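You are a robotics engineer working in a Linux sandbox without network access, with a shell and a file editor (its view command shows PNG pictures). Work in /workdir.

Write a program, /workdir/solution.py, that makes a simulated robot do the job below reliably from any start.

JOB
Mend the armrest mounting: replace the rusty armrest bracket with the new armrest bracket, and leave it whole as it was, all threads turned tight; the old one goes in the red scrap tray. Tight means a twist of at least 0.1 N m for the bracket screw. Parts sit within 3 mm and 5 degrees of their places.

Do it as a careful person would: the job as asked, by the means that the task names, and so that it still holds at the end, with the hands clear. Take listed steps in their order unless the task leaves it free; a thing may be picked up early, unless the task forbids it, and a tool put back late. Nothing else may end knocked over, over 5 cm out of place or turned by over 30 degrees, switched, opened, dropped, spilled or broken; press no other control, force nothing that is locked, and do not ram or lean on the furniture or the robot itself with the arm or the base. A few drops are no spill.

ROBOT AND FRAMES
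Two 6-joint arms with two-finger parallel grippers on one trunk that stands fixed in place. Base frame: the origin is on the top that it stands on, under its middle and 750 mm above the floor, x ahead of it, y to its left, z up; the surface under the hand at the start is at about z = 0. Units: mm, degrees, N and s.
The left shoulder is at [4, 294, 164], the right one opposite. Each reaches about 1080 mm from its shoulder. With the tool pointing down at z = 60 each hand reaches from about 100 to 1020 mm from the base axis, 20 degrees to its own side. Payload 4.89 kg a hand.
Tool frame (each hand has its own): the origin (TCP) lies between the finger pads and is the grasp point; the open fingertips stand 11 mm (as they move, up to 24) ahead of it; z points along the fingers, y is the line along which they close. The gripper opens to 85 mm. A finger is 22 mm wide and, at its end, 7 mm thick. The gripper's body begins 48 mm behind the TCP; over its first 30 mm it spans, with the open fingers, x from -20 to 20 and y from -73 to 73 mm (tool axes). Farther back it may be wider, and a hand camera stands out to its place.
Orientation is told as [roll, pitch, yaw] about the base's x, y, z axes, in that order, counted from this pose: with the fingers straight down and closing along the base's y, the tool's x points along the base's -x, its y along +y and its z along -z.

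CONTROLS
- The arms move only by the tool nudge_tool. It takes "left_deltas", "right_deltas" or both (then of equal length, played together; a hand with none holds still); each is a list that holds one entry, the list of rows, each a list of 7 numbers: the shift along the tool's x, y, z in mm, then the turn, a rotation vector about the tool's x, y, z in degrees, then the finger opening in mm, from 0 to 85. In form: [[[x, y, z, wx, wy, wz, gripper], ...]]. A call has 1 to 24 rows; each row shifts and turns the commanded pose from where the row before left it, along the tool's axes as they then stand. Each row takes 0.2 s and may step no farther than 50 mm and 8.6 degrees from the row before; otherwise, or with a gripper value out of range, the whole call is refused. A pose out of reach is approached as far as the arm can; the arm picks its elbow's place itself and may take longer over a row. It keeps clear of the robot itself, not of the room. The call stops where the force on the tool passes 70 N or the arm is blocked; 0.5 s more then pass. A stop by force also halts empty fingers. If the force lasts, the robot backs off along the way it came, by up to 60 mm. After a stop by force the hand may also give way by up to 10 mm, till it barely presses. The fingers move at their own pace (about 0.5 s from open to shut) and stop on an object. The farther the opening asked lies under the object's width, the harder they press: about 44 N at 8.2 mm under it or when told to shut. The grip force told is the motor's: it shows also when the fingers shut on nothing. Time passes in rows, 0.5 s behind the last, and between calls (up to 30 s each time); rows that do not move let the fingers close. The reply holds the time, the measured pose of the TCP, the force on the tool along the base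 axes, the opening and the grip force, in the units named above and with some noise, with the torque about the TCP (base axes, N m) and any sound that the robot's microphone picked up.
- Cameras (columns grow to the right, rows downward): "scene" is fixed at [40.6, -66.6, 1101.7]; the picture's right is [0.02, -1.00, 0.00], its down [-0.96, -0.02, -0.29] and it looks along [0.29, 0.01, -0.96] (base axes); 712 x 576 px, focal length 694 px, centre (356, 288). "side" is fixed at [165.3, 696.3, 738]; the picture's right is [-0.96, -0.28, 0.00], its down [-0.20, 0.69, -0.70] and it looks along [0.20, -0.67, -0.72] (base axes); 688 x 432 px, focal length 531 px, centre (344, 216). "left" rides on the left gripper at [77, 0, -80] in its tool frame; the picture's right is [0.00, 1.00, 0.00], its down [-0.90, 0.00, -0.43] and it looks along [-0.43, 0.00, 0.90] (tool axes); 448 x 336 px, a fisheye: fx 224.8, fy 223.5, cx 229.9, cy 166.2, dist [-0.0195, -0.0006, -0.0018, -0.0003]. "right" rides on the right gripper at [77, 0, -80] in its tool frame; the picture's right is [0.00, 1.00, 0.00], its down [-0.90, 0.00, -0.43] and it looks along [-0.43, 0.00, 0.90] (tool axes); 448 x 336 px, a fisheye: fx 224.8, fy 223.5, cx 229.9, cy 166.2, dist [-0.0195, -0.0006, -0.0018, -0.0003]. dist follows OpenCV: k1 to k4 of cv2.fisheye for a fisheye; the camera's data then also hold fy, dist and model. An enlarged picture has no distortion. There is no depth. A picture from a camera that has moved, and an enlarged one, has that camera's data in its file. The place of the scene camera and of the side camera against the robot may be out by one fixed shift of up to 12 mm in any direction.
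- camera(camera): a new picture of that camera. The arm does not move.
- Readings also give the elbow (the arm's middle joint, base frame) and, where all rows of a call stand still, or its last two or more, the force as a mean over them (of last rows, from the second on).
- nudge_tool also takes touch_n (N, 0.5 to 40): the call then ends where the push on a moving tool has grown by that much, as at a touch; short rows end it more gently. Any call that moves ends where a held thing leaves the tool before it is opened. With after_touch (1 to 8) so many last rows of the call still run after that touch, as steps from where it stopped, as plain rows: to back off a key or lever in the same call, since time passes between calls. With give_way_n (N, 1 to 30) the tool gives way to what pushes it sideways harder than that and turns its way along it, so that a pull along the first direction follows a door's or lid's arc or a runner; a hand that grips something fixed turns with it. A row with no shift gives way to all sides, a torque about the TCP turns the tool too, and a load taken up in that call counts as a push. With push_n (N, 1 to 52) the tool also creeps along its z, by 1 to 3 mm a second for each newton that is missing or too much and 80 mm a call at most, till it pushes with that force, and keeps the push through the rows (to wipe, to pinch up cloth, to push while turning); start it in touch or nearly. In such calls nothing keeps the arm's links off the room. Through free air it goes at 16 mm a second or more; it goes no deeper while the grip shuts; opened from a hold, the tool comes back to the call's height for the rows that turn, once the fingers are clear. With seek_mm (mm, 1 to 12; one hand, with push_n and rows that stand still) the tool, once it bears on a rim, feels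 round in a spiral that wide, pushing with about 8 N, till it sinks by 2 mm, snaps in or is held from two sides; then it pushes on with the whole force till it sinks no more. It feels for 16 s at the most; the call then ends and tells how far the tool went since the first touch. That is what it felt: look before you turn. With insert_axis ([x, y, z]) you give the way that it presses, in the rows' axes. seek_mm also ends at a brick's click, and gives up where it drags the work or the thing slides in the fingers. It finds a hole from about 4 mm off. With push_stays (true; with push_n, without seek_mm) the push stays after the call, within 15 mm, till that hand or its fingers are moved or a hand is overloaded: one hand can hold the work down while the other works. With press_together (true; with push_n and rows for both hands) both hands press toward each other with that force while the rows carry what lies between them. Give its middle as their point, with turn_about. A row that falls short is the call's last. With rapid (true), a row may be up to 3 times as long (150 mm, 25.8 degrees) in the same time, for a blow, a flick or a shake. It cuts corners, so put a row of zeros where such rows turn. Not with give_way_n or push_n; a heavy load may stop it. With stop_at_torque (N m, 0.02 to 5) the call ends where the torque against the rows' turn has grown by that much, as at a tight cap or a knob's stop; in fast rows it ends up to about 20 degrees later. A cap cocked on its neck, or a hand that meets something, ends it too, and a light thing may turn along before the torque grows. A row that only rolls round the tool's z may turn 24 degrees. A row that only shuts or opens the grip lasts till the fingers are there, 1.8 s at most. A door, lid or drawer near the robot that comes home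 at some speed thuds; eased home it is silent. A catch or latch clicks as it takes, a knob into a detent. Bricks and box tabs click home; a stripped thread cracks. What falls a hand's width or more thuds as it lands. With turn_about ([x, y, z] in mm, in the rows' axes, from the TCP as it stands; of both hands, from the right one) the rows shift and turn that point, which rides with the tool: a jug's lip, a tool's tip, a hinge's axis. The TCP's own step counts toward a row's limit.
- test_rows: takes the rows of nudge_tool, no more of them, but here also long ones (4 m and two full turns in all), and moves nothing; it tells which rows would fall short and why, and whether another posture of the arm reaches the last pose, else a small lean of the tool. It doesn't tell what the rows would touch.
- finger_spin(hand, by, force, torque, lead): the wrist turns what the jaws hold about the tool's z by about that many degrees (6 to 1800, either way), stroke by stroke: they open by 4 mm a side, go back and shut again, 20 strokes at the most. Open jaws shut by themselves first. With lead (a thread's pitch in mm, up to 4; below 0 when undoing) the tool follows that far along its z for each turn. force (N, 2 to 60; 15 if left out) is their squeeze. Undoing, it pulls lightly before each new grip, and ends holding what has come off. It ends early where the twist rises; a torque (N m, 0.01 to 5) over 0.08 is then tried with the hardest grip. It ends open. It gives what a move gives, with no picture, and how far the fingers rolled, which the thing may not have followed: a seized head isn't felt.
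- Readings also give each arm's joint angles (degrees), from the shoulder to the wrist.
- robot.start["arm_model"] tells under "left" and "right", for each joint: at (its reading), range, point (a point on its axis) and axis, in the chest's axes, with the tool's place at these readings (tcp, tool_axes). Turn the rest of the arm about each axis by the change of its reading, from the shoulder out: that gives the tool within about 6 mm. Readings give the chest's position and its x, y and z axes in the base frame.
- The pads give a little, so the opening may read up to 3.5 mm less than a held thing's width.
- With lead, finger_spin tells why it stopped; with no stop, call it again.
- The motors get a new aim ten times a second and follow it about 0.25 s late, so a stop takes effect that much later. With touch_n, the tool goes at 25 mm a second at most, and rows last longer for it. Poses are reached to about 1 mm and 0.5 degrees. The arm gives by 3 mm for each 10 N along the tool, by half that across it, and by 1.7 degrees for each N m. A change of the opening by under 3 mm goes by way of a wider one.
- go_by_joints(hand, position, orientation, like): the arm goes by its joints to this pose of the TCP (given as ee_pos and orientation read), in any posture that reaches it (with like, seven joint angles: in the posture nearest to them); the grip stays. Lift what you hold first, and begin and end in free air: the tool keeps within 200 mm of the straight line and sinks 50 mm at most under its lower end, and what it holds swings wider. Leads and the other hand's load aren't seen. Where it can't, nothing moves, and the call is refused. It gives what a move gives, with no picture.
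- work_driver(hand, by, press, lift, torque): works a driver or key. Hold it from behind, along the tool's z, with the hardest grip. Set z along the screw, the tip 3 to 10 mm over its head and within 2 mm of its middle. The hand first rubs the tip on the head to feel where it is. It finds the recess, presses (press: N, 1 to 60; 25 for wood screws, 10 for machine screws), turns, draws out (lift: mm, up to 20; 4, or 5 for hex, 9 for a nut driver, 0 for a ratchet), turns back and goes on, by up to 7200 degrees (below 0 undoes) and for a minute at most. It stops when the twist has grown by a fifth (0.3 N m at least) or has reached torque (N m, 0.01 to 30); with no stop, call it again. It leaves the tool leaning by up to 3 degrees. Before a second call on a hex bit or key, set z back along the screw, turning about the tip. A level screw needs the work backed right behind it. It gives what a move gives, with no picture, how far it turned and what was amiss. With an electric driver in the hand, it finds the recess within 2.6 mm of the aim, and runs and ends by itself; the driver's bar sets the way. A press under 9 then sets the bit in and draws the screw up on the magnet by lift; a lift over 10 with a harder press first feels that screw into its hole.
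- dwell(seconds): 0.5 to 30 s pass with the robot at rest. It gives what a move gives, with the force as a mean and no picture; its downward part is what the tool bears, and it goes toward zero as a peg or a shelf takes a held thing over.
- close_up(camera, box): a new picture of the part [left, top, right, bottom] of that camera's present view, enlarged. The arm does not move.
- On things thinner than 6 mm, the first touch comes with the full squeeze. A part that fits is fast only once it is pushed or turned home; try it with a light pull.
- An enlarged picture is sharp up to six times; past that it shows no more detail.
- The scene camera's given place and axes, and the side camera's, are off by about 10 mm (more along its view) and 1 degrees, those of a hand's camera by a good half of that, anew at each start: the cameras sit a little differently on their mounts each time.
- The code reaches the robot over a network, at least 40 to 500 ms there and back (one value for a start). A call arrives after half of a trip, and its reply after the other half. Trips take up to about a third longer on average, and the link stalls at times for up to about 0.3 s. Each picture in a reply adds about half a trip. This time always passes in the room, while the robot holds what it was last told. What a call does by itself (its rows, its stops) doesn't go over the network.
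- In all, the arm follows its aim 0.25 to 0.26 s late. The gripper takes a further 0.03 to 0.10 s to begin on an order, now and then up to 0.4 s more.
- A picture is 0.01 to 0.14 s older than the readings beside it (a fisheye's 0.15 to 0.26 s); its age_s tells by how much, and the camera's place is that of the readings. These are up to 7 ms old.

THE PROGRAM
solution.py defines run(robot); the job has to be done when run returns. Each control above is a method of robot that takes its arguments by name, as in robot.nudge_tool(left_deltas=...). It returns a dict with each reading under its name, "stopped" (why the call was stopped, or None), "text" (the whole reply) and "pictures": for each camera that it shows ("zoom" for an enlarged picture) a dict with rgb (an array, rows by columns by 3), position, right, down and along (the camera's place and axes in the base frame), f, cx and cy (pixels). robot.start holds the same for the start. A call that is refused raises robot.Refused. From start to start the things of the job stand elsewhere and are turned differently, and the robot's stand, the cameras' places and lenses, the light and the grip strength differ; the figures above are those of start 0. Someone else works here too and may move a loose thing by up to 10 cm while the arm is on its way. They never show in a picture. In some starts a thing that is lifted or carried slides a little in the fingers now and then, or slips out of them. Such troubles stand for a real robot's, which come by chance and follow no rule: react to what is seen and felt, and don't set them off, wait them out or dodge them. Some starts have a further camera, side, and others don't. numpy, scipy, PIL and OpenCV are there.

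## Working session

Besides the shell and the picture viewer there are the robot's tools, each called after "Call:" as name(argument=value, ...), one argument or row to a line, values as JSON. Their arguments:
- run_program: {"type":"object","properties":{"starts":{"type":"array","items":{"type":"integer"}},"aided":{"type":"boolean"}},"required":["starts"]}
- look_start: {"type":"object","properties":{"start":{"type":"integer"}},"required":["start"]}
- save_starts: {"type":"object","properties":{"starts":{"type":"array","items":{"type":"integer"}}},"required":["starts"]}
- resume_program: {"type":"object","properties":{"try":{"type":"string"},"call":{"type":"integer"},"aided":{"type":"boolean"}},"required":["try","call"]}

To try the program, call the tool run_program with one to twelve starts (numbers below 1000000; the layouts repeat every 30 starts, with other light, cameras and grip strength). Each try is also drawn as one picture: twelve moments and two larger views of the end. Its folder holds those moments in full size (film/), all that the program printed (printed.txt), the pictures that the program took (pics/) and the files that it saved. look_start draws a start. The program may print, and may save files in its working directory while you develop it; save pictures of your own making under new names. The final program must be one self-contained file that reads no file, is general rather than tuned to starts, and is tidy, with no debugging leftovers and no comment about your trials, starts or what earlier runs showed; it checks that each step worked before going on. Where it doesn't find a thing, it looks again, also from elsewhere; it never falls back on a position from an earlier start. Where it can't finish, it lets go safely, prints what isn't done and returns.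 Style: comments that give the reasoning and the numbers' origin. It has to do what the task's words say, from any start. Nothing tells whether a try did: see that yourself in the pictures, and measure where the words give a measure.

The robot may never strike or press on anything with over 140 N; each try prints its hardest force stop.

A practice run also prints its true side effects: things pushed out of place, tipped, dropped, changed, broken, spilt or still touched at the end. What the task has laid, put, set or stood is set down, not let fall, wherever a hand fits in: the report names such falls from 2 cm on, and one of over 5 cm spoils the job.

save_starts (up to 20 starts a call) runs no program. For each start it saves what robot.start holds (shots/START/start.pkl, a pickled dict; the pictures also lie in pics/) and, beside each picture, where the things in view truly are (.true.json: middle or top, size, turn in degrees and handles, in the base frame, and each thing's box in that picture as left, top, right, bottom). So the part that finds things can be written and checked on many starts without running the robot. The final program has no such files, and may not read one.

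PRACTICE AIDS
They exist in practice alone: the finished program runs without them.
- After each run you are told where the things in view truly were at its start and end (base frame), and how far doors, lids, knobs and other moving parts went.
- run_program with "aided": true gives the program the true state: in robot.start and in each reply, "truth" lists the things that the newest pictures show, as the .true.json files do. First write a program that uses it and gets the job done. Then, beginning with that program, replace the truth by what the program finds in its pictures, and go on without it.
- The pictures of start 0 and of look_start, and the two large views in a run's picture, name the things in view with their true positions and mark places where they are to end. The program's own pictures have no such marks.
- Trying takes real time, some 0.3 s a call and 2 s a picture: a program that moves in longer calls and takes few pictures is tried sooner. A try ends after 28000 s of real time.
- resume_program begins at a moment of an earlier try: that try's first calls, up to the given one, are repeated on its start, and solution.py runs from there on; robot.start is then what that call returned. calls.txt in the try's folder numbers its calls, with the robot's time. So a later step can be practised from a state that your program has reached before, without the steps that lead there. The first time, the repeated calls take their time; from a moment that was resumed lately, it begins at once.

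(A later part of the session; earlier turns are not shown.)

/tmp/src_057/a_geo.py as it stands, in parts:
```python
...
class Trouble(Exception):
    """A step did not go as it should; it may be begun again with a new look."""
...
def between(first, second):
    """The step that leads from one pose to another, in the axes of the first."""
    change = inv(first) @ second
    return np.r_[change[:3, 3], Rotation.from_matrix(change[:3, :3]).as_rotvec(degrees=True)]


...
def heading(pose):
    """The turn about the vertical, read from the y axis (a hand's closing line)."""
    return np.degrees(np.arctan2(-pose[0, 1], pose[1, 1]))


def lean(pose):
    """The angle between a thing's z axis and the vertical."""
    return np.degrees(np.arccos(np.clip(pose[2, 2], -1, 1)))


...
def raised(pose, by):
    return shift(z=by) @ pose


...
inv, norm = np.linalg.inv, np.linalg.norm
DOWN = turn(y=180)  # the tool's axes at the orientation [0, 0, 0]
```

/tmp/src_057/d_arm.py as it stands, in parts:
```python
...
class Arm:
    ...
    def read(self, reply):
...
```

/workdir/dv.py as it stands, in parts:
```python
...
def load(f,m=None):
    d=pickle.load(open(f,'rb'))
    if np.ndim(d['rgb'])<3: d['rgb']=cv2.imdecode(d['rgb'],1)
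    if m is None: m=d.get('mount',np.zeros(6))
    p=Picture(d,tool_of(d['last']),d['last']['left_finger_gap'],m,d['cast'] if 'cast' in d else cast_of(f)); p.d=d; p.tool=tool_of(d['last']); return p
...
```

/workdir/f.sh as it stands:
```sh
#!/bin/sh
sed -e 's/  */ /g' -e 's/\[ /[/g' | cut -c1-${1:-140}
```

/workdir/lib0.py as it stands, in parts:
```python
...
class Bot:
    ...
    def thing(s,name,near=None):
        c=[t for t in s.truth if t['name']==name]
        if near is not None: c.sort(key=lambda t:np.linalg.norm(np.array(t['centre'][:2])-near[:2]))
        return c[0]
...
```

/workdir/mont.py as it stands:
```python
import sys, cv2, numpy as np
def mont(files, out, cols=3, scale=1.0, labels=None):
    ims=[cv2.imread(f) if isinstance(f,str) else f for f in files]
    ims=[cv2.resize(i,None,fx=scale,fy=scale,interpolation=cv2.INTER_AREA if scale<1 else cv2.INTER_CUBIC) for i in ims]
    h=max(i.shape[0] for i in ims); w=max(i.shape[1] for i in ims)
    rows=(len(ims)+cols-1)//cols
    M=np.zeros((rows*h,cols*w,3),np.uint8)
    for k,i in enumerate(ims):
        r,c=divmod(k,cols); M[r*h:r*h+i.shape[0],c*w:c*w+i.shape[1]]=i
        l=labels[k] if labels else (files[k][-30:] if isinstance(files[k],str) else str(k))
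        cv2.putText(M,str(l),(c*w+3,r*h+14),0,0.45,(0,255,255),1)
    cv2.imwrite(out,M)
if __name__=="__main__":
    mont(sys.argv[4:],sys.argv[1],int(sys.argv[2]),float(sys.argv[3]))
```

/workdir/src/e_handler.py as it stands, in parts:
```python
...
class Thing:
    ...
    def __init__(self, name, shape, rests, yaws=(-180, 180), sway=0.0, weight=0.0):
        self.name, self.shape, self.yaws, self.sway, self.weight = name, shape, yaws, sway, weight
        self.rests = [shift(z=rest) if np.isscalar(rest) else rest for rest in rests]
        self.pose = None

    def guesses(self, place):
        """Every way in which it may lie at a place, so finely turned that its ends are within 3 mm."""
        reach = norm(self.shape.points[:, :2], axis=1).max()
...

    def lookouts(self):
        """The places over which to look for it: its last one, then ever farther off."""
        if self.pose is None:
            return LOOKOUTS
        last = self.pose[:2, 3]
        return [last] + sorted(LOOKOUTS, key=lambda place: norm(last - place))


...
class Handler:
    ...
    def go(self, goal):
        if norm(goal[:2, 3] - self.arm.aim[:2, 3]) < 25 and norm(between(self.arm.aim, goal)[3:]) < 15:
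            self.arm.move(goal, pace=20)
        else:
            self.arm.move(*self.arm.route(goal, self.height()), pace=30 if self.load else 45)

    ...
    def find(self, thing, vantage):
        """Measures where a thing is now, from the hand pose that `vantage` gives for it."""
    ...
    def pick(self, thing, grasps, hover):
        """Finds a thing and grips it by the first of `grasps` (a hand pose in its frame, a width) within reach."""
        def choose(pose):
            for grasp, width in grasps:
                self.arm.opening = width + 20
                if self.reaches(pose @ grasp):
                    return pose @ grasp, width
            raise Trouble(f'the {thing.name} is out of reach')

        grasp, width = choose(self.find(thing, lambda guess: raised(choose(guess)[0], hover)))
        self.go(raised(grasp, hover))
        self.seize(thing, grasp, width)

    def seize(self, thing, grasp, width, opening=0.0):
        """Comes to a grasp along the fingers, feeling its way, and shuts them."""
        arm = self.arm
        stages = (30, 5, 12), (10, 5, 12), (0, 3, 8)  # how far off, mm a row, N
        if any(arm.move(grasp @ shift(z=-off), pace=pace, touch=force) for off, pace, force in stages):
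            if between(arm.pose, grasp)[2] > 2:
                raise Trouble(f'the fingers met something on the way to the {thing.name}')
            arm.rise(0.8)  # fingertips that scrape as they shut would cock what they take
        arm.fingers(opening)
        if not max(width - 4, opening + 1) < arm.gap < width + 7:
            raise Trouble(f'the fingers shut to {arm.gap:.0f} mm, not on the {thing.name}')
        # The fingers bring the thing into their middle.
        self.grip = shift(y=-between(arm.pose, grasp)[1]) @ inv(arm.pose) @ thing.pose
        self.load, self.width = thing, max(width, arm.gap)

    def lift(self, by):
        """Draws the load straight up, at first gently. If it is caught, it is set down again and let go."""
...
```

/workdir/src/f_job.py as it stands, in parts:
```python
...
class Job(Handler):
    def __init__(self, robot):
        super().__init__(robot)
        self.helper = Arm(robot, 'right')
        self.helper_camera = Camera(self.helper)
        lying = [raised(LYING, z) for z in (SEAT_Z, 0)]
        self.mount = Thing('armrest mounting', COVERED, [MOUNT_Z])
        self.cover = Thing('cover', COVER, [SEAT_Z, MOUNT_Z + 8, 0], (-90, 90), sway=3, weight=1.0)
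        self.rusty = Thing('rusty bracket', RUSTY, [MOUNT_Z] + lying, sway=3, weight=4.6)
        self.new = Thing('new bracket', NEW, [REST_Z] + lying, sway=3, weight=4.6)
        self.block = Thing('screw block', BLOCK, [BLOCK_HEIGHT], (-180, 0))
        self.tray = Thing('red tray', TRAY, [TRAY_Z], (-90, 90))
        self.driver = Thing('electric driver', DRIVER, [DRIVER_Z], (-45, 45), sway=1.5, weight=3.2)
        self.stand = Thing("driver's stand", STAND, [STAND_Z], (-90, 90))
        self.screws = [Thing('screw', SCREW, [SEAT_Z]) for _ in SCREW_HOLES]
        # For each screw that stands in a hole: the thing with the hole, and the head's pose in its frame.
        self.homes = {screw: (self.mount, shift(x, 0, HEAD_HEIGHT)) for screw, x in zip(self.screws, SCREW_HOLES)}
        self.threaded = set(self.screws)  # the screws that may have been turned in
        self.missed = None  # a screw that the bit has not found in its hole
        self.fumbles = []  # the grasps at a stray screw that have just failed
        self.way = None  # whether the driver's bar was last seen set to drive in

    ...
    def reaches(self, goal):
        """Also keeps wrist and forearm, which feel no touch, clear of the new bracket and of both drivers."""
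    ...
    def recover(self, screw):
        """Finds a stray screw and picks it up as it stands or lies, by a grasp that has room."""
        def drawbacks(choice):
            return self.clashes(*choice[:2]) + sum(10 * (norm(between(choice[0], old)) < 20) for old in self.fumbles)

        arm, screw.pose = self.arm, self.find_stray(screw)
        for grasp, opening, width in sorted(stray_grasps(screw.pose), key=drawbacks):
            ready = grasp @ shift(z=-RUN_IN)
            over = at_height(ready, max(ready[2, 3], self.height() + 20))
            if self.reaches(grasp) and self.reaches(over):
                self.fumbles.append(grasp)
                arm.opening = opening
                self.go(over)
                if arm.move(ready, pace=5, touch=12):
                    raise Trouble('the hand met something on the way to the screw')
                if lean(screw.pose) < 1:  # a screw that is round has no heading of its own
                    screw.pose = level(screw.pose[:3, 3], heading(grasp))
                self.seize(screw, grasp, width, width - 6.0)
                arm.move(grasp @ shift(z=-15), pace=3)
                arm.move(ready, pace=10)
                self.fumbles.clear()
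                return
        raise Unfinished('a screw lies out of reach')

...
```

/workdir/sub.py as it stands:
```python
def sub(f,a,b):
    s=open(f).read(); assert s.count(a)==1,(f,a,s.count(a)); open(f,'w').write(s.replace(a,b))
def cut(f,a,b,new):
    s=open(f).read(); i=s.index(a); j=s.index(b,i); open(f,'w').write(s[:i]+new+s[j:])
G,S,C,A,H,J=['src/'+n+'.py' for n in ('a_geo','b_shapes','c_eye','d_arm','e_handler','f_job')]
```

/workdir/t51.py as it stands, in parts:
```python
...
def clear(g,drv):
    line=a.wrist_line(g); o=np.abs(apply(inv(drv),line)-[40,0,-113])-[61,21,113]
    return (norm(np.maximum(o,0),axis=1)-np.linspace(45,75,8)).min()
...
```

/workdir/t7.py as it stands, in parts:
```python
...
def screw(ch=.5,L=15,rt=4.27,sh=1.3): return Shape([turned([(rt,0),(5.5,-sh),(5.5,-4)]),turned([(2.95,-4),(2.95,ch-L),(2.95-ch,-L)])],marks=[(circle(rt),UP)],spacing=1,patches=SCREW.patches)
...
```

```bash
cd /workdir && sed -n '/done: the rusty bracket in the tray/,/done: the new bracket on/p' runs/060_start346/dev.txt | ./f.sh 170; python3 - <<'E'
from dv import *
M=pickle.load(open('runs/060_start346/moves.pkl','rb'))
for m in M:
    if 425<m[8]<480: print(m[8],m[5],m[6],'aim0',m[1][:3,3],'goal',m[3][:3,3],'%.0f/%.0f'%(heading(m[3]),lean(m[3]@DOWN)),'got',m[4][:3,3],'%.0f/%.0f'%(heading(m[4]),lean(m[4]@DOWN)),m[9])
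E
for s in 346 357 354 337; do grep -B2 -A6 "not felt" runs/060_start$s/dev.txt | grep -v " p0.. NEW" | ./f.sh 230; done
```

```text
done: the rusty bracket in the tray [t 420, call 235]
 p053 NEW OK [153.9 197.7 33. ] 4.1 [0.87, 0.87] [1.0, 1.0] err [-1. 0.7 -0.3] tilt 0/1
NOTE left hand out of reach, approached as far as the arm can: row 1 (row 1: the arm would meet the robot's body; short by 3.0 mm and 0.0 degrees) [t 451, call 258]
trouble: the hand has not got to where it was sent [t 451, call 258]
 p054 NEW OK [153.8 197.1 32.9] 4.1 [0.91, 0.91] [1.0, 1.0] err [-1. 0.1 -0.1] tilt 0/0
 grip t 469.9 [156.7, 258.3, 61.8] [0.0, -25.2, -175.6] F [0.8, 0.0, 1.2] T [0.16, 0.09, -0.03] gap 26.1 
 p055 BARE OK [354.1 5.2 75. ] -0.2 [0.95, 0.95] [1.0, 1.0] err [-1.4 0.2 0. ] tilt 0/0
 p056 NEW OK [353.2 7.8 104.9] -0.5 [0.94, 0.94] [1.0, 1.0] err [-0.6 0.8 -0. ] tilt 1/0
 touch t 490.8 [361.3, 65.5, 119.3] [-0.1, -24.9, -179.7] F [0.0, -0.4, -4.4] T [0.18, -0.06, -0.02] gap 26.1 
 touch t 495.0 [361.9, 65.3, 119.6] [0.0, -25.0, -179.8] F [-0.2, 1.2, -2.7] T [0.14, 0.04, -0.02] gap 26.1 
 touch t 501.2 [360.1, 65.5, 111.2] [-0.1, -24.8, -179.5] F [2.1, 3.8, -3.3] T [0.23, -0.05, 0.05] gap 26.1 
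 touch t 505.0 [359.5, 66.2, 113.8] [-0.2, -24.7, -179.4] F [2.1, -1.1, -5.2] T [0.23, -0.15, 0.14] gap 26.1 
 touch t 509.1 [361.1, 65.6, 113.8] [0.0, -25.2, 180.0] F [0.3, 0.1, -4.5] T [0.16, -0.04, -0.02] gap 26.1 
 touch t 513.1 [362.3, 65.5, 116.4] [-0.4, -25.2, 180.0] F [-2.1, 0.4, -4.5] T [0.19, 0.05, -0.14] gap 26.1 
 touch t 517.3 [360.4, 65.4, 118.8] [-0.2, -24.9, -179.6] F [1.5, 2.0, -6.5] T [0.36, -0.12, 0.03] gap 26.1 
trouble: the new bracket stopped 14.8 mm short of its place [t 518, call 314]
 p057 BARE OK [353.7 5.2 75. ] -0.1 [0.97, 0.97] [1.0, 1.0] err [-1.5 0.2 0. ] tilt 0/0
 p058 NEW OK [354.1 4.7 103.4] -0.2 [0.95, 0.95] [1.0, 1.0] err [-0.9 -0.3 0.5] tilt 1/0
 touch t 539.0 [360.7, 66.5, 104.3] [0.3, -25.4, -179.9] F [-0.6, -0.3, -2.9] T [0.12, -0.12, 0.0] gap 26.1 
 release: off [-0.3 0.4 0.6 -0.1 0.4 -0.2]
 p059 NEW OK [353.6 5.3 75. ] -0.1 [0.93, 0.93] [1.0, 1.0] err [-0.3 0.4 -0.3] tilt 0/1
done: the new bracket on the pins [t 551, call 332]
430.4 23 {} aim0 [307.92 412.82 282.68] goal [149.23 258.86  92.2 ] 94/10 got [145.  259.6  95.9] 94/10 [0.2, 1.3, -0.5]
431.6 2 {} aim0 [145.  259.6  95.9] goal [149.23 258.86  92.2 ] 94/10 got [151.5 258.6  90.7] 94/10 [-0.2, -0.6, -0.2]
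440.8 24 {} aim0 [151.5 258.6  90.7] goal [238.84 194.96 140.  ] -54/15 got [240.  193.4 139. ] -54/16 [-0.4, -0.2, 0.0]
445.9 21 {} aim0 [240.  193.4 139. ] goal [153.49 259.11 105.69] -176/20 got [154.  258.3 105.3] -176/20 [0.3, 0.1, -0.1]
447.5 4 {'touch_n': 12} aim0 [153.67 258.82 105.55] goal [163.65 260.13  88.9 ] -176/20 got [163.4 260.2  89.9] -176/20 [0.9, -0.3, -0.4]
449.6 5 {'touch_n': 12} aim0 [163.57 260.16  89.25] goal [156.88 259.45  70.09] -176/20 got [157.2 259.9  72. ] -176/20 [-0.2, -0.9, 0.3]
450.7 4 {'touch_n': 8} aim0 [157.2 259.9  72. ] goal [153.49 259.11  60.69] -176/20 got [157.3 259.9  72. ] -176/20 [0.4, -0.1, 1.3]
451.8 1 {} aim0 [157.3 259.9  72. ] goal [157.3 259.9  72. ] -176/20 got [157.3 259.9  72. ] -176/20 [-0.6, -0.1, 0.3]
453.8 6 {} aim0 [157.3 259.9  72. ] goal [177.57 261.42 128.45] -176/20 got [178.3 261.8 128.5] -176/20 [-0.3, -0.1, -0.2]
458.2 3 {} aim0 [177.82 261.55 128.47] goal [154.45 259.18 106.  ] -176/25 got [153.8 259.6 105.4] -176/25 [0.7, -0.1, 0.1]
463.2 2 {} aim0 [154.22 259.33 105.79] goal [154.64 258.34 106.55] -176/25 got [154.7 258.1 106.3] -176/25 [-1.1, -1.0, 1.2]
465.0 5 {'touch_n': 12} aim0 [154.66 258.25 106.46] goal [167.4  259.23  88.68] -176/25 got [166.1 259.6  89.3] -176/25 [0.5, -0.6, 0.6]
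466.9 5 {'touch_n': 12} aim0 [166.95 259.36  88.9 ] goal [158.89 258.63  70.59] -176/25 got [160.1 259.   70.3] -176/25 [-0.9, -0.2, -0.2]
468.6 4 {'touch_n': 8} aim0 [159.31 258.76  70.49] goal [154.64 258.34  61.55] -176/25 got [156.6 258.2  61.9] -176/25 [0.3, -0.3, -0.2]
469.9 1 {} aim0 [156.6 258.2  61.9] goal [156.6 258.2  61.9] -176/25 got [156.7 258.3  61.8] -176/25 [0.8, 0.0, 1.2]
471.9 6 {'touch_n': 25} aim0 [156.63 258.24  61.86] goal [156.63 258.24  76.86] -176/25 got [154.7 258.6  75.7] -176/25 [0.3, -0.1, -4.0]
473.4 3 {} aim0 [154.7 258.6  75.7] goal [154.7 258.6  75.7] -176/25 got [154.7 258.5  75.6] -176/25 [0.6, 1.1, -4.5]
474.9 3 {} aim0 [154.7  258.56  75.67] goal [154.7  258.56 100.79] -176/25 got [155.1 258.7 100.4] -176/25 [0.0, 0.8, -4.2]
477.2 7 {} aim0 [154.84 258.61 100.65] goal [241.05 258.61 100.65] -176/25 got [240.  259.  103.8] -176/25 [0.5, 0.8, -4.5]
 touch t 793.0 [421.5, 6.9, 286.0] [-0.4, 0.0, 0.0] F [0.6, -0.1, -2.4] T [-0.01, -0.01, -0.04] gap 42.1 
 in: 286.1/-4 285.1/-3 284.9/-1 285.0/-0 285.1/2 284.4/4 283.6/3 283.1/4 282.4/4 281.7/4 281.0/5 280.1/5 279.2/6 279.7/9 278.7/11 278.2/10 277.9/7 T [-0.17, 0.23, 0.05] False
trouble: the screw is not felt to be tight [t 823, call 490]
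 p086 DRIVER OK [420.4 5.4 322.2] 0.5 [0.97, 0.97] [1.0] err [-0.7 -0.3 0.2] tilt None/0
 touch t 840.6 [419.1, 6.5, 278.0] [-0.2, -0.9, -0.5] F [0.2, 0.6, -3.5] T [-0.05, -0.02, -0.02] gap 42.1 
 in: 277.6/0 277.5/-1 277.5/0 277.3/2 276.9/3 277.1/4 276.0/6 275.2/27 T [0.09, 0.01, 1.03] True
done: screw 3 driven tight [t 856, call 509]
 p087 STAND OK [296.2 542.3 70. ] 8.2 [0.92, 0.92] [1.0] err [-1.3 -0.7 0. ] tilt 0/0
 touch t 553.8 [354.5, 4.9, 283.1] [-0.3, 15.6, 0.1] F [1.1, -0.6, -3.0] T [-0.06, -0.11, 0.02] gap 42.0 
 in: 283.1/-3 282.9/-1 281.9/-0 281.8/3 281.4/4 280.8/5 280.0/5 279.5/4 278.7/8 277.3/5 276.4/6 275.9/6 275.6/11 276.0/3 274.6/19 274.7/18 273.5/7 T [-0.15, 0.07, 0.12] False
trouble: the screw is not felt to be tight [t 579, call 407]
 p081 DRIVER OK [352.9 3. 320.3] -0.2 [1.0, 1.0] [1.0] err [0.3 -1.2 1.3] tilt None/0
 touch t 592.2 [354.1, 3.8, 274.3] [-0.3, 15.1, 0.1] F [0.6, -0.5, -3.1] T [-0.04, -0.11, -0.01] gap 42.0 
 in: 274.4/-0 274.4/2 273.3/6 273.3/3 T [0.02, 0.04, 0.18] True
done: screw 2 driven tight [t 599, call 422]
 touch t 532.1 [406.3, 3.6, 283.1] [0.3, 0.1, 0.1] F [0.2, 1.5, -2.4] T [0.11, -0.05, -0.03] gap 42.1 
 in: 282.9/-0 282.9/-0 282.8/3 282.7/4 281.8/4 281.4/4 280.4/6 279.7/5 278.9/4 278.3/4 277.5/6 276.4/-2 276.2/10 275.7/5 275.4/10 273.7/4 273.3/4 273.5/12 273.1/2 T [-0.12, -0.57, 0.03] False
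trouble: the screw is not felt to be tight [t 560, call 393]
 p081 DRIVER OK [404.6 4.9 321.6] -0.0 [0.97, 0.97] [1.0] err [1.3 0.2 1.6] tilt None/0
 touch t 572.8 [406.4, 3.2, 273.0] [0.1, 0.2, 0.0] F [-1.0, -0.1, -2.3] T [0.09, -0.03, 0.01] gap 42.1 
 in: 273.1/-3 273.0/1 272.6/2 272.2/2 271.8/5 T [0.22, -0.03, 0.22] True
done: screw 2 driven tight [t 581, call 409]
 touch t 544.2 [405.5, 4.9, 282.6] [-0.7, -0.6, -0.2] F [-0.6, 0.7, -2.3] T [-0.05, 0.11, 0.01] gap 42.1 
 in: 282.5/-0 281.4/-0 281.4/1 281.4/3 281.1/5 280.8/2 280.2/5 279.4/5 278.4/6 277.6/4 277.1/5 276.3/4 275.7/4 276.4/6 275.5/9 276.0/16 275.9/10 275.7/17 275.5/7 T [-0.05, -0.35, -0.02] False
trouble: the screw is not felt to be tight [t 573, call 400]
 p081 DRIVER OK [405.7 6.9 315.3] 0.3 [0.94, 0.94] [1.0] err [0.6 -0.8 0.4] tilt None/2
 touch t 587.3 [404.7, 2.9, 275.7] [0.0, -2.3, 0.2] F [-0.1, 0.3, -4.6] T [0.06, 0.1, 0.0] gap 42.1 
 in: 275.6/-0 275.6/1 274.5/-0 274.4/2 274.6/3 T [0.19, 0.18, 0.21] True
done: screw 2 driven tight [t 596, call 416]
```

```bash
cd /workdir && cat > e60.py <<'E'
from sub import *
sub(H,'''        self.pose = None

    def guesses''','''        self.pose = None
        self.fumbles = []  # the grasps at it that have failed since it was last held

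    def guesses''')
cut(H,'''        def choose(pose):
            for grasp, width in grasps:''','''    def seize''','''        def choose(pose):
            # A grasp that has failed twice gives way to the others.
            for grasp, width in sorted(grasps, key=lambda choice: thing.failures(pose @ choice[0], 4) // 2):
                self.arm.opening = width + 20
                if self.reaches(pose @ grasp):
                    return pose @ grasp, width
            raise Trouble(f'the {thing.name} is out of reach')

        grasp, width = choose(self.find(thing, lambda guess: raised(choose(guess)[0], hover)))
        thing.fumbles.append(grasp)
        self.go(raised(grasp, hover))
        self.seize(thing, grasp, width)

''')
sub(H,'''    def lookouts(self):''','''    def failures(self, grasp, within):
        """How many of the failed grasps were like this one, `within` so many mm and degrees."""
        return sum(norm(between(grasp, old)) < within for old in self.fumbles)

    def lookouts(self):''')
sub(H,'''        self.load, self.width = thing, max(width, arm.gap)
''','''        self.load, self.width = thing, max(width, arm.gap)
        thing.fumbles.clear()
''')
sub(J,"        self.fumbles = []  # the grasps at a stray screw that have just failed\n","")
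sub(J,"sum(10 * (norm(between(choice[0], old)) < 20) for old in self.fumbles)","10 * screw.failures(choice[0], 20)")
sub(J,"self.fumbles.append(grasp)","screw.fumbles.append(grasp)")
sub(J,"                self.fumbles.clear()\n","")
E
grep -n "fumbles" src/*.py; sed -n '/def recover/,/def lay_out/p' src/f_job.py | head -30
```

```text
src/f_job.py:93:        self.fumbles = []  # the grasps at a stray screw that have just failed
src/f_job.py:471:            return self.clashes(*choice[:2]) + sum(10 * (norm(between(choice[0], old)) < 20) for old in self.fumbles)
src/f_job.py:478:                self.fumbles.append(grasp)
src/f_job.py:488:                self.fumbles.clear()
    def recover(self, screw):
        """Finds a stray screw and picks it up as it stands or lies, by a grasp that has room."""
        def drawbacks(choice):
            return self.clashes(*choice[:2]) + sum(10 * (norm(between(choice[0], old)) < 20) for old in self.fumbles)

        arm, screw.pose = self.arm, self.find_stray(screw)
        for grasp, opening, width in sorted(stray_grasps(screw.pose), key=drawbacks):
            ready = grasp @ shift(z=-RUN_IN)
            over = at_height(ready, max(ready[2, 3], self.height() + 20))
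            if self.reaches(grasp) and self.reaches(over):
                self.fumbles.append(grasp)
                arm.opening = opening
                self.go(over)
                if arm.move(ready, pace=5, touch=12):
                    raise Trouble('the hand met something on the way to the screw')
                if lean(screw.pose) < 1:  # a screw that is round has no heading of its own
                    screw.pose = level(screw.pose[:3, 3], heading(grasp))
                self.seize(screw, grasp, width, width - 6.0)
                arm.move(grasp @ shift(z=-15), pace=3)
                arm.move(ready, pace=10)
                self.fumbles.clear()
                return
        raise Unfinished('a screw lies out of reach')

    def lay_out(self):
```

```bash
cd /workdir && python3 - <<'E'
s=open('e60.py').read()
s=s.replace("""sub(H,'''        self.load, self.width = thing, max(width, arm.gap)
''','''        self.load, self.width = thing, max(width, arm.gap)
        thing.fumbles.clear()
''')
""","")
s=s.replace("""        self.seize(thing, grasp, width)

''')""","""        self.seize(thing, grasp, width)
        thing.fumbles.clear()

''')""")
s=s.replace('''sub(J,"                self.fumbles.clear()\\n","")''','''sub(J,"self.fumbles.clear()","screw.fumbles.clear()")''')
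open('e60.py','w').write(s)
E
python3 e60.py; grep -n "fumbles\|failures" src/*.py; awk 'length>120' src/*.py; ./mk.sh final; cat src/a_geo.py src/b_shapes.py
```

```text
src/e_handler.py:16:        self.fumbles = []  # the grasps at it that have failed since it was last held
src/e_handler.py:24:    def failures(self, grasp, within):
src/e_handler.py:26:        return sum(norm(between(grasp, old)) < within for old in self.fumbles)
src/e_handler.py:162:            for grasp, width in sorted(grasps, key=lambda choice: thing.failures(pose @ choice[0], 4) // 2):
src/e_handler.py:169:        thing.fumbles.append(grasp)
src/e_handler.py:172:        thing.fumbles.clear()
src/f_job.py:470:            return self.clashes(*choice[:2]) + 10 * screw.failures(choice[0], 20)
src/f_job.py:477:                screw.fumbles.append(grasp)
src/f_job.py:487:                screw.fumbles.clear()
1710 solution.py
"""Replace the rusty armrest bracket of a seat by the new one.

Order of work: cover off, screws undone with the electric driver and stood in
their block, rusty bracket into the red tray, new bracket onto the pins, screws
in and driven tight, cover on.

The left hand does the work; the right one only pushes the driver's bar across.
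Every place comes from the left hand's camera: a thing is found by its outline
and colours, then its edge model is fitted to the picture. The same fit tells
how a thing sits in the fingers, so a slide there is allowed for. Lengths are in
mm, angles in degrees, poses are 4 x 4 matrices in the base frame.
"""
from functools import cache
from itertools import product

import cv2
import numpy as np
from scipy.optimize import least_squares
from scipy.spatial import ConvexHull
from scipy.spatial.transform import Rotation


class Trouble(Exception):
    """A step did not go as it should; it may be begun again with a new look."""


class Unfinished(Exception):
    """A step has failed too often, and the job cannot go on."""


# --------------------------------------------------------------------- poses

def shift(x=0.0, y=0.0, z=0.0):
    pose = np.eye(4)
    pose[:3, 3] = x, y, z
    return pose


def turn(x=0.0, y=0.0, z=0.0):
    """The turn by a rotation vector."""
    pose = np.eye(4)
    pose[:3, :3] = Rotation.from_rotvec([x, y, z], degrees=True).as_matrix()
    return pose


def step(six):
    """A shift and a rotation vector, as in a row of nudge_tool, as a pose."""
    return shift(*six[:3]) @ turn(*six[3:])


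def between(first, second):
    """The step that leads from one pose to another, in the axes of the first."""
    change = inv(first) @ second
    return np.r_[change[:3, 3], Rotation.from_matrix(change[:3, :3]).as_rotvec(degrees=True)]


def apply(pose, points):
    return np.asarray(points, float) @ pose[:3, :3].T + pose[:3, 3]


def unit(vectors):
    return vectors / (norm(vectors, axis=-1, keepdims=True) + 1e-12)


def wrap(angle):
    return (angle + 180.0) % 360.0 - 180.0


def heading(pose):
    """The turn about the vertical, read from the y axis (a hand's closing line)."""
    return np.degrees(np.arctan2(-pose[0, 1], pose[1, 1]))


def lean(pose):
    """The angle between a thing's z axis and the vertical."""
    return np.degrees(np.arccos(np.clip(pose[2, 2], -1, 1)))


def level(point, yaw=0.0):
    return shift(*point) @ turn(z=yaw)


def raised(pose, by):
    return shift(z=by) @ pose


def at_height(pose, z):
    return raised(pose, z - pose[2, 3])


def crossing(lines):
    """The point nearest to some lines (each a point and a unit direction), and by how much they miss it."""
    across = [np.eye(3) - np.outer(way, way) for _, way in lines]
    place = np.linalg.solve(sum(across), sum(a @ point for a, (point, _) in zip(across, lines)))
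    return place, max(norm(np.cross(place - point, way)) for point, way in lines)


def bearing(vector):
    return np.degrees(np.arctan2(vector[1], vector[0]))


inv, norm = np.linalg.inv, np.linalg.norm
DOWN = turn(y=180)  # the tool's axes at the orientation [0, 0, 0]


# -------------------------------------------------------------------- shapes

class Solid:
    """A convex body, given by its corners."""

    def __init__(self, corners):
        self.hull = ConvexHull(corners)
        self.planes = np.unique(self.hull.equations.round(6), axis=0)

    def hides(self, points, eye):
        """For which points the line of sight to the eye passes through this body."""
        sight = eye - points
        height = (points + 0.3 * unit(sight)) @ self.planes[:, :3].T + self.planes[:, 3]
        rate = sight @ self.planes[:, :3].T + 1e-9
        enters = np.where(rate < 0, -height / rate, 0).max(axis=-1)
        leaves = np.where(rate > 0, -height / rate, 1).min(axis=-1)
        return np.maximum(enters, 0) < np.minimum(leaves, 1)

    def holds(self, points, margin):
        """Which points lie in this body or within `margin` of its faces."""
        return np.all(points @ self.planes[:, :3].T + self.planes[:, 3] < margin, axis=1)

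    def edges(self):
        """The two ends of each edge and the normals of the two faces that meet in it."""
        hull = self.hull
        for face, neighbours in enumerate(hull.neighbors):
            for corner, other in enumerate(neighbours):
                normals = hull.equations[[face, other], :3]
                if other > face and normals[0] @ normals[1] < 0.9999:
                    yield (*hull.points[np.delete(hull.simplices[face], corner)], *normals)


class Shape:
    """What a camera can see of a thing.

    solids: its convex parts. marks: closed lines on its faces (holes, print), each
    with the face's normal. patches: points, and the colour that they show from above.
    spacing: the distance between its edge points, which also sets how finely it is searched for.
    tolerance: how far its real edges may lie from these.
    """

    def __init__(self, solids, marks=(), patches=(), spacing=3.0, tolerance=0.4):
        self.solids, self.patches, self.spacing, self.tolerance = solids, patches, spacing, tolerance
        lines = [(*edge, owner) for owner, solid in enumerate(solids) for edge in solid.edges()]
        lines += [(a, b, normal, normal, -1) for loop, normal in marks for a, b in sides(loop)]
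        samples = [(point, unit(b - a), front, back, owner, length / spacing)
                   for a, b, front, back, owner in lines for point, length in spread(a, b, spacing)]
        self.points, self.tangents, self.front, self.back, self.owner, lengths = map(np.array, zip(*samples))
        # Two faces that meet at under 50 degrees show no line, except as an outline.
        self.sharp = (np.sum(self.front * self.back, axis=1) < 0.64) | (self.owner < 0)
        # Marks are flat, so neither shade nor a side face shifts them: they count more.
        self.weights = lengths * np.where(self.owner < 0, 3.0, 1.0)

    def visible(self, eye):
        """The indices of the edge points that an eye (in the shape's frame) sees as edges."""
        sight = unit(eye - self.points)
        front, back = np.sum(sight * self.front, axis=1), np.sum(sight * self.back, axis=1)
        index = np.flatnonzero((front * back < 0) | (self.sharp & (np.minimum(front, back) > 0.1)))
        for owner, solid in enumerate(self.solids):
            index = index[(self.owner[index] == owner) | ~solid.hides(self.points[index], eye)]
        return index


def sides(loop):
    return zip(loop, np.roll(loop, -1, axis=0))


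def spread(a, b, spacing):
    """Points along a line, each with the length that it stands for."""
    count = max(1, round(norm(b - a) / spacing))
    return [(a + (b - a) * (k + 0.5) / count, norm(b - a) / count) for k in range(count)]


def circle(radius, x=0.0, y=0.0, z=0.0, corners=24):
    angles = np.arange(corners) * 2 * np.pi / corners
    return np.column_stack([radius * np.cos(angles), radius * np.sin(angles), 0 * angles]) + [x, y, z]


def oblong(half_x, half_y, y=0.0, z=0.0, rounding=0.0):
    quarters = circle(rounding, corners=12)
    loop = []
    for k, (sx, sy) in enumerate(((1, 1), (-1, 1), (-1, -1), (1, -1))):
        arc = quarters[np.arange(3 * k, 3 * k + 4) % 12] if rounding else quarters[:1]
        loop.append(arc + [sx * (half_x - rounding), y + sy * (half_y - rounding), z])
    return np.vstack(loop)


def box(xs, ys, zs):
    return Solid([(x, y, z) for x in xs for y in ys for z in zs])


def turned(profile, x=0.0):
    """A round body from (radius, z) pairs."""
    return Solid(np.vstack([circle(radius, x, 0, z) for radius, z in profile]))


def dots(xs, ys, z):
    return np.array([(x, y, z) for x in xs for y in ys], float)


def fingertip(gap):
    """How far the fingertips stand ahead of the TCP; they swing on links 57 mm long."""
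    return 24.3 - 57 + np.sqrt(57 ** 2 - (gap / 2 - 5.5) ** 2)


def gripper_solids(gap):
    """The parts of the gripper that can get in its own camera's way, in the tool frame."""
    tip, inner = fingertip(gap), gap / 2
    solids = [box((-38, 38), (-45, 45), (-120, -55))]
    for side in (-1, 1):
        solids.append(box((-11.5, 11.5), (side * (inner + 0.6), side * (inner + 15)), (tip - 40, tip + 0.5)))
        knuckle = dots((-20, 20), (side * (inner + 8), side * (inner + 34)), tip - 34)
        solids.append(Solid(np.vstack([knuckle, dots((-21, 21), (side * 4, side * 70), -70)])))
    return solids


@cache
def hand_points(gap):
    """Points on the edges of the gripper and of its camera's housing, in the tool frame."""
    return Shape(gripper_solids(gap) + [box((55, 100), (-25, 25), (-110, -60))], spacing=5).points


# Colours, as ranges of red/green and of blue/green that hold under any light.
GREY = ((0.85, 1.12), (0.88, 1.3))
WOOD = ((1.08, 1.45), (0.55, 0.85))
RUST = ((1.3, 2.6), (0.6, 1.1))
RED = ((1.9, 20.0), (0.7, 1.5))
GREEN = ((0.02, 0.6), (0.2, 0.9))
YELLOW = ((1.1, 1.7), (0.01, 0.4))
BRASS = ((0.95, 1.3), (0.3, 0.85))

# The parts' sizes, measured in calibrated close pictures. A bracket's frame lies
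# in its middle hole on top of the plate, x along the holes, y toward the socket.
# The "mount" is the frame of a bracket that sits on the seat. The cover's frame
# lies in its open underside, that of any other thing in the middle of its top.
UP = np.array([0.0, 0.0, 1.0])
SCREW_HOLES, PIN_HOLES, BLOCK_HOLES = (-66.0, 0.0, 66.0), (-33.0, 33.0), (-34.0, 0.0, 34.0)
PLATE, PIN_TOP, COVER_HEIGHT, BLOCK_HEIGHT, BLOCK_BORE = 5.0, 11.0, 17.0, 12.0, 7.5
SCREW_LENGTH, HEAD_HEIGHT, THREAD = 15.0, 4.0, 6.5  # THREAD: how far a screw turns in
SOCKET_Y, SOCKET_TOP, SOCKET_BOTTOM = 61.0, 25.0, -17.0
DRIVER_LENGTH, BAR_DEPTH, STAND_BORE = 220.0, 118.0, 64.0
# Heights over the table.
MOUNT_Z, SEAT_Z, REST_Z, TRAY_Z, TRAY_FLOOR, DRIVER_Z, STAND_Z = 75.0, 70.0, 33.0, 25.0, 4.0, 226.0, 70.0
# On a flat top a bracket lies on its plate's far edge and its socket: 12 mm in 72.
LYING = shift(z=8.9) @ turn(x=9.5)

BRACKET_SOLIDS = [box((-88, 88), (-24, 24), (-PLATE, 0)), box((-24, 24), (24, 48), (-PLATE, 0)),
                  box((-24, 24), (48, 74), (SOCKET_BOTTOM, SOCKET_TOP))]


def bracket(colour):
    return Shape(BRACKET_SOLIDS, marks=[(circle(3.9, x), UP) for x in SCREW_HOLES + PIN_HOLES],
                 patches=[(dots(range(-70, 71, 20), (-19, 19), 0), colour),
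                          (dots((-15, 0, 15), (30, 38), 0), colour)])


def driver():
    """A yellow body with a black cross on top and a black pad on two sides, its nose and its shaft."""
    rings = [(5.5 * (1 - np.sin(a)), 5.5 * (1 - np.cos(a))) for a in np.radians([0, 30, 60, 85])]
    body = Solid(np.vstack([oblong(20.7 - inset, 20.7 - inset, z=z, rounding=5.51 - inset)
                            for inset, depth in rings for z in (0.3 - depth, depth - 108.3)]))
    cross = np.vstack([apply(turn(z=90 * k), [(5, -1, 0.4), (5, 1, 0.4), (1, 1, 0.4)]) for k in range(4)])
    pad = np.array([(21.1, 12.85, -30), (21.1, -12.85, -30), (21.1, -12.85, -102), (21.1, 12.85, -102)])
    return Shape([body, turned([(14, -108), (14, -124), (5, -134)]), turned([(3.2, -134), (3.2, -208)])],
                 marks=[(cross, UP)] + [(pad * [side, 1, 1], np.array([side, 0, 0])) for side in (-1, 1)],
                 patches=[(dots((-12, 12), (-12, 12), 0), YELLOW)])


NEW, RUSTY, DRIVER = bracket(GREY), bracket(RUST), driver()
COVER = Shape([box((-84, 84), (-16, 16), (0, COVER_HEIGHT))],
              patches=[(dots(range(-70, 71, 20), (-8, 8), COVER_HEIGHT), GREY)])
COVERED = Shape(BRACKET_SOLIDS + COVER.solids, patches=COVER.patches + RUSTY.patches[1:])
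# The bare seat shows its two pins, and three threaded inserts in patches of bare wood.
BARE = Shape([turned([(3, -PLATE), (3, PIN_TOP - 1.5), (1.8, PIN_TOP)], x) for x in PIN_HOLES],
             marks=[(circle(radius, x, z=-PLATE), UP) for x in SCREW_HOLES for radius in (3.6, 5.1)], spacing=2,
             patches=[(np.vstack([circle(8, x, z=-PLATE, corners=4) for x in SCREW_HOLES]), WOOD),
                      (dots((-45, -22, 22, 45), (-8, 8), -PLATE), GREY)])
# The seat, in the mount's frame; its side bulges.
SEAT = Shape([Solid(np.vstack([oblong(180 - inset, 200 - inset, -155, z, rounding=90 - inset)
                               for z, inset in ((-PLATE, 10), (-18, 0), (-50, 0), (-MOUNT_Z, 14))]))], spacing=50)
BLOCK = Shape([box((-50, 50), (-16, 16), (-BLOCK_HEIGHT, 0))], marks=[(circle(3.9, x), UP) for x in BLOCK_HOLES],
              patches=[(dots((-44, -17, 17, 44), (-9, 9), 0), WOOD)])
TRAY = Shape([Solid(np.vstack([oblong(110, 70, rounding=12), oblong(105, 65, z=-TRAY_Z, rounding=8)]))],
             patches=[(dots((-90, -45, 0, 45, 90), (-50, 0, 50), -12), RED)], spacing=6, tolerance=1.0)
# The stand's frame lies in the electric driver's hole.
STAND = Shape([box((-53, 137), (-35, 35), (-STAND_Z, 0))], marks=[(circle(5.3), UP)], spacing=4,
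              patches=[(dots((-40, -20, 20), (-22, 0, 22), 0), WOOD)])
SCREW = Shape([turned([(4.27, 0), (5.5, -1.3), (5.5, -HEAD_HEIGHT)]),
               turned([(2.95, -HEAD_HEIGHT), (2.95, 1.6 - SCREW_LENGTH), (1.6, -SCREW_LENGTH)])],
              marks=[(circle(4.27), UP)], patches=[(circle(3.8, corners=8), BRASS)], spacing=0.45, tolerance=0.15)
```

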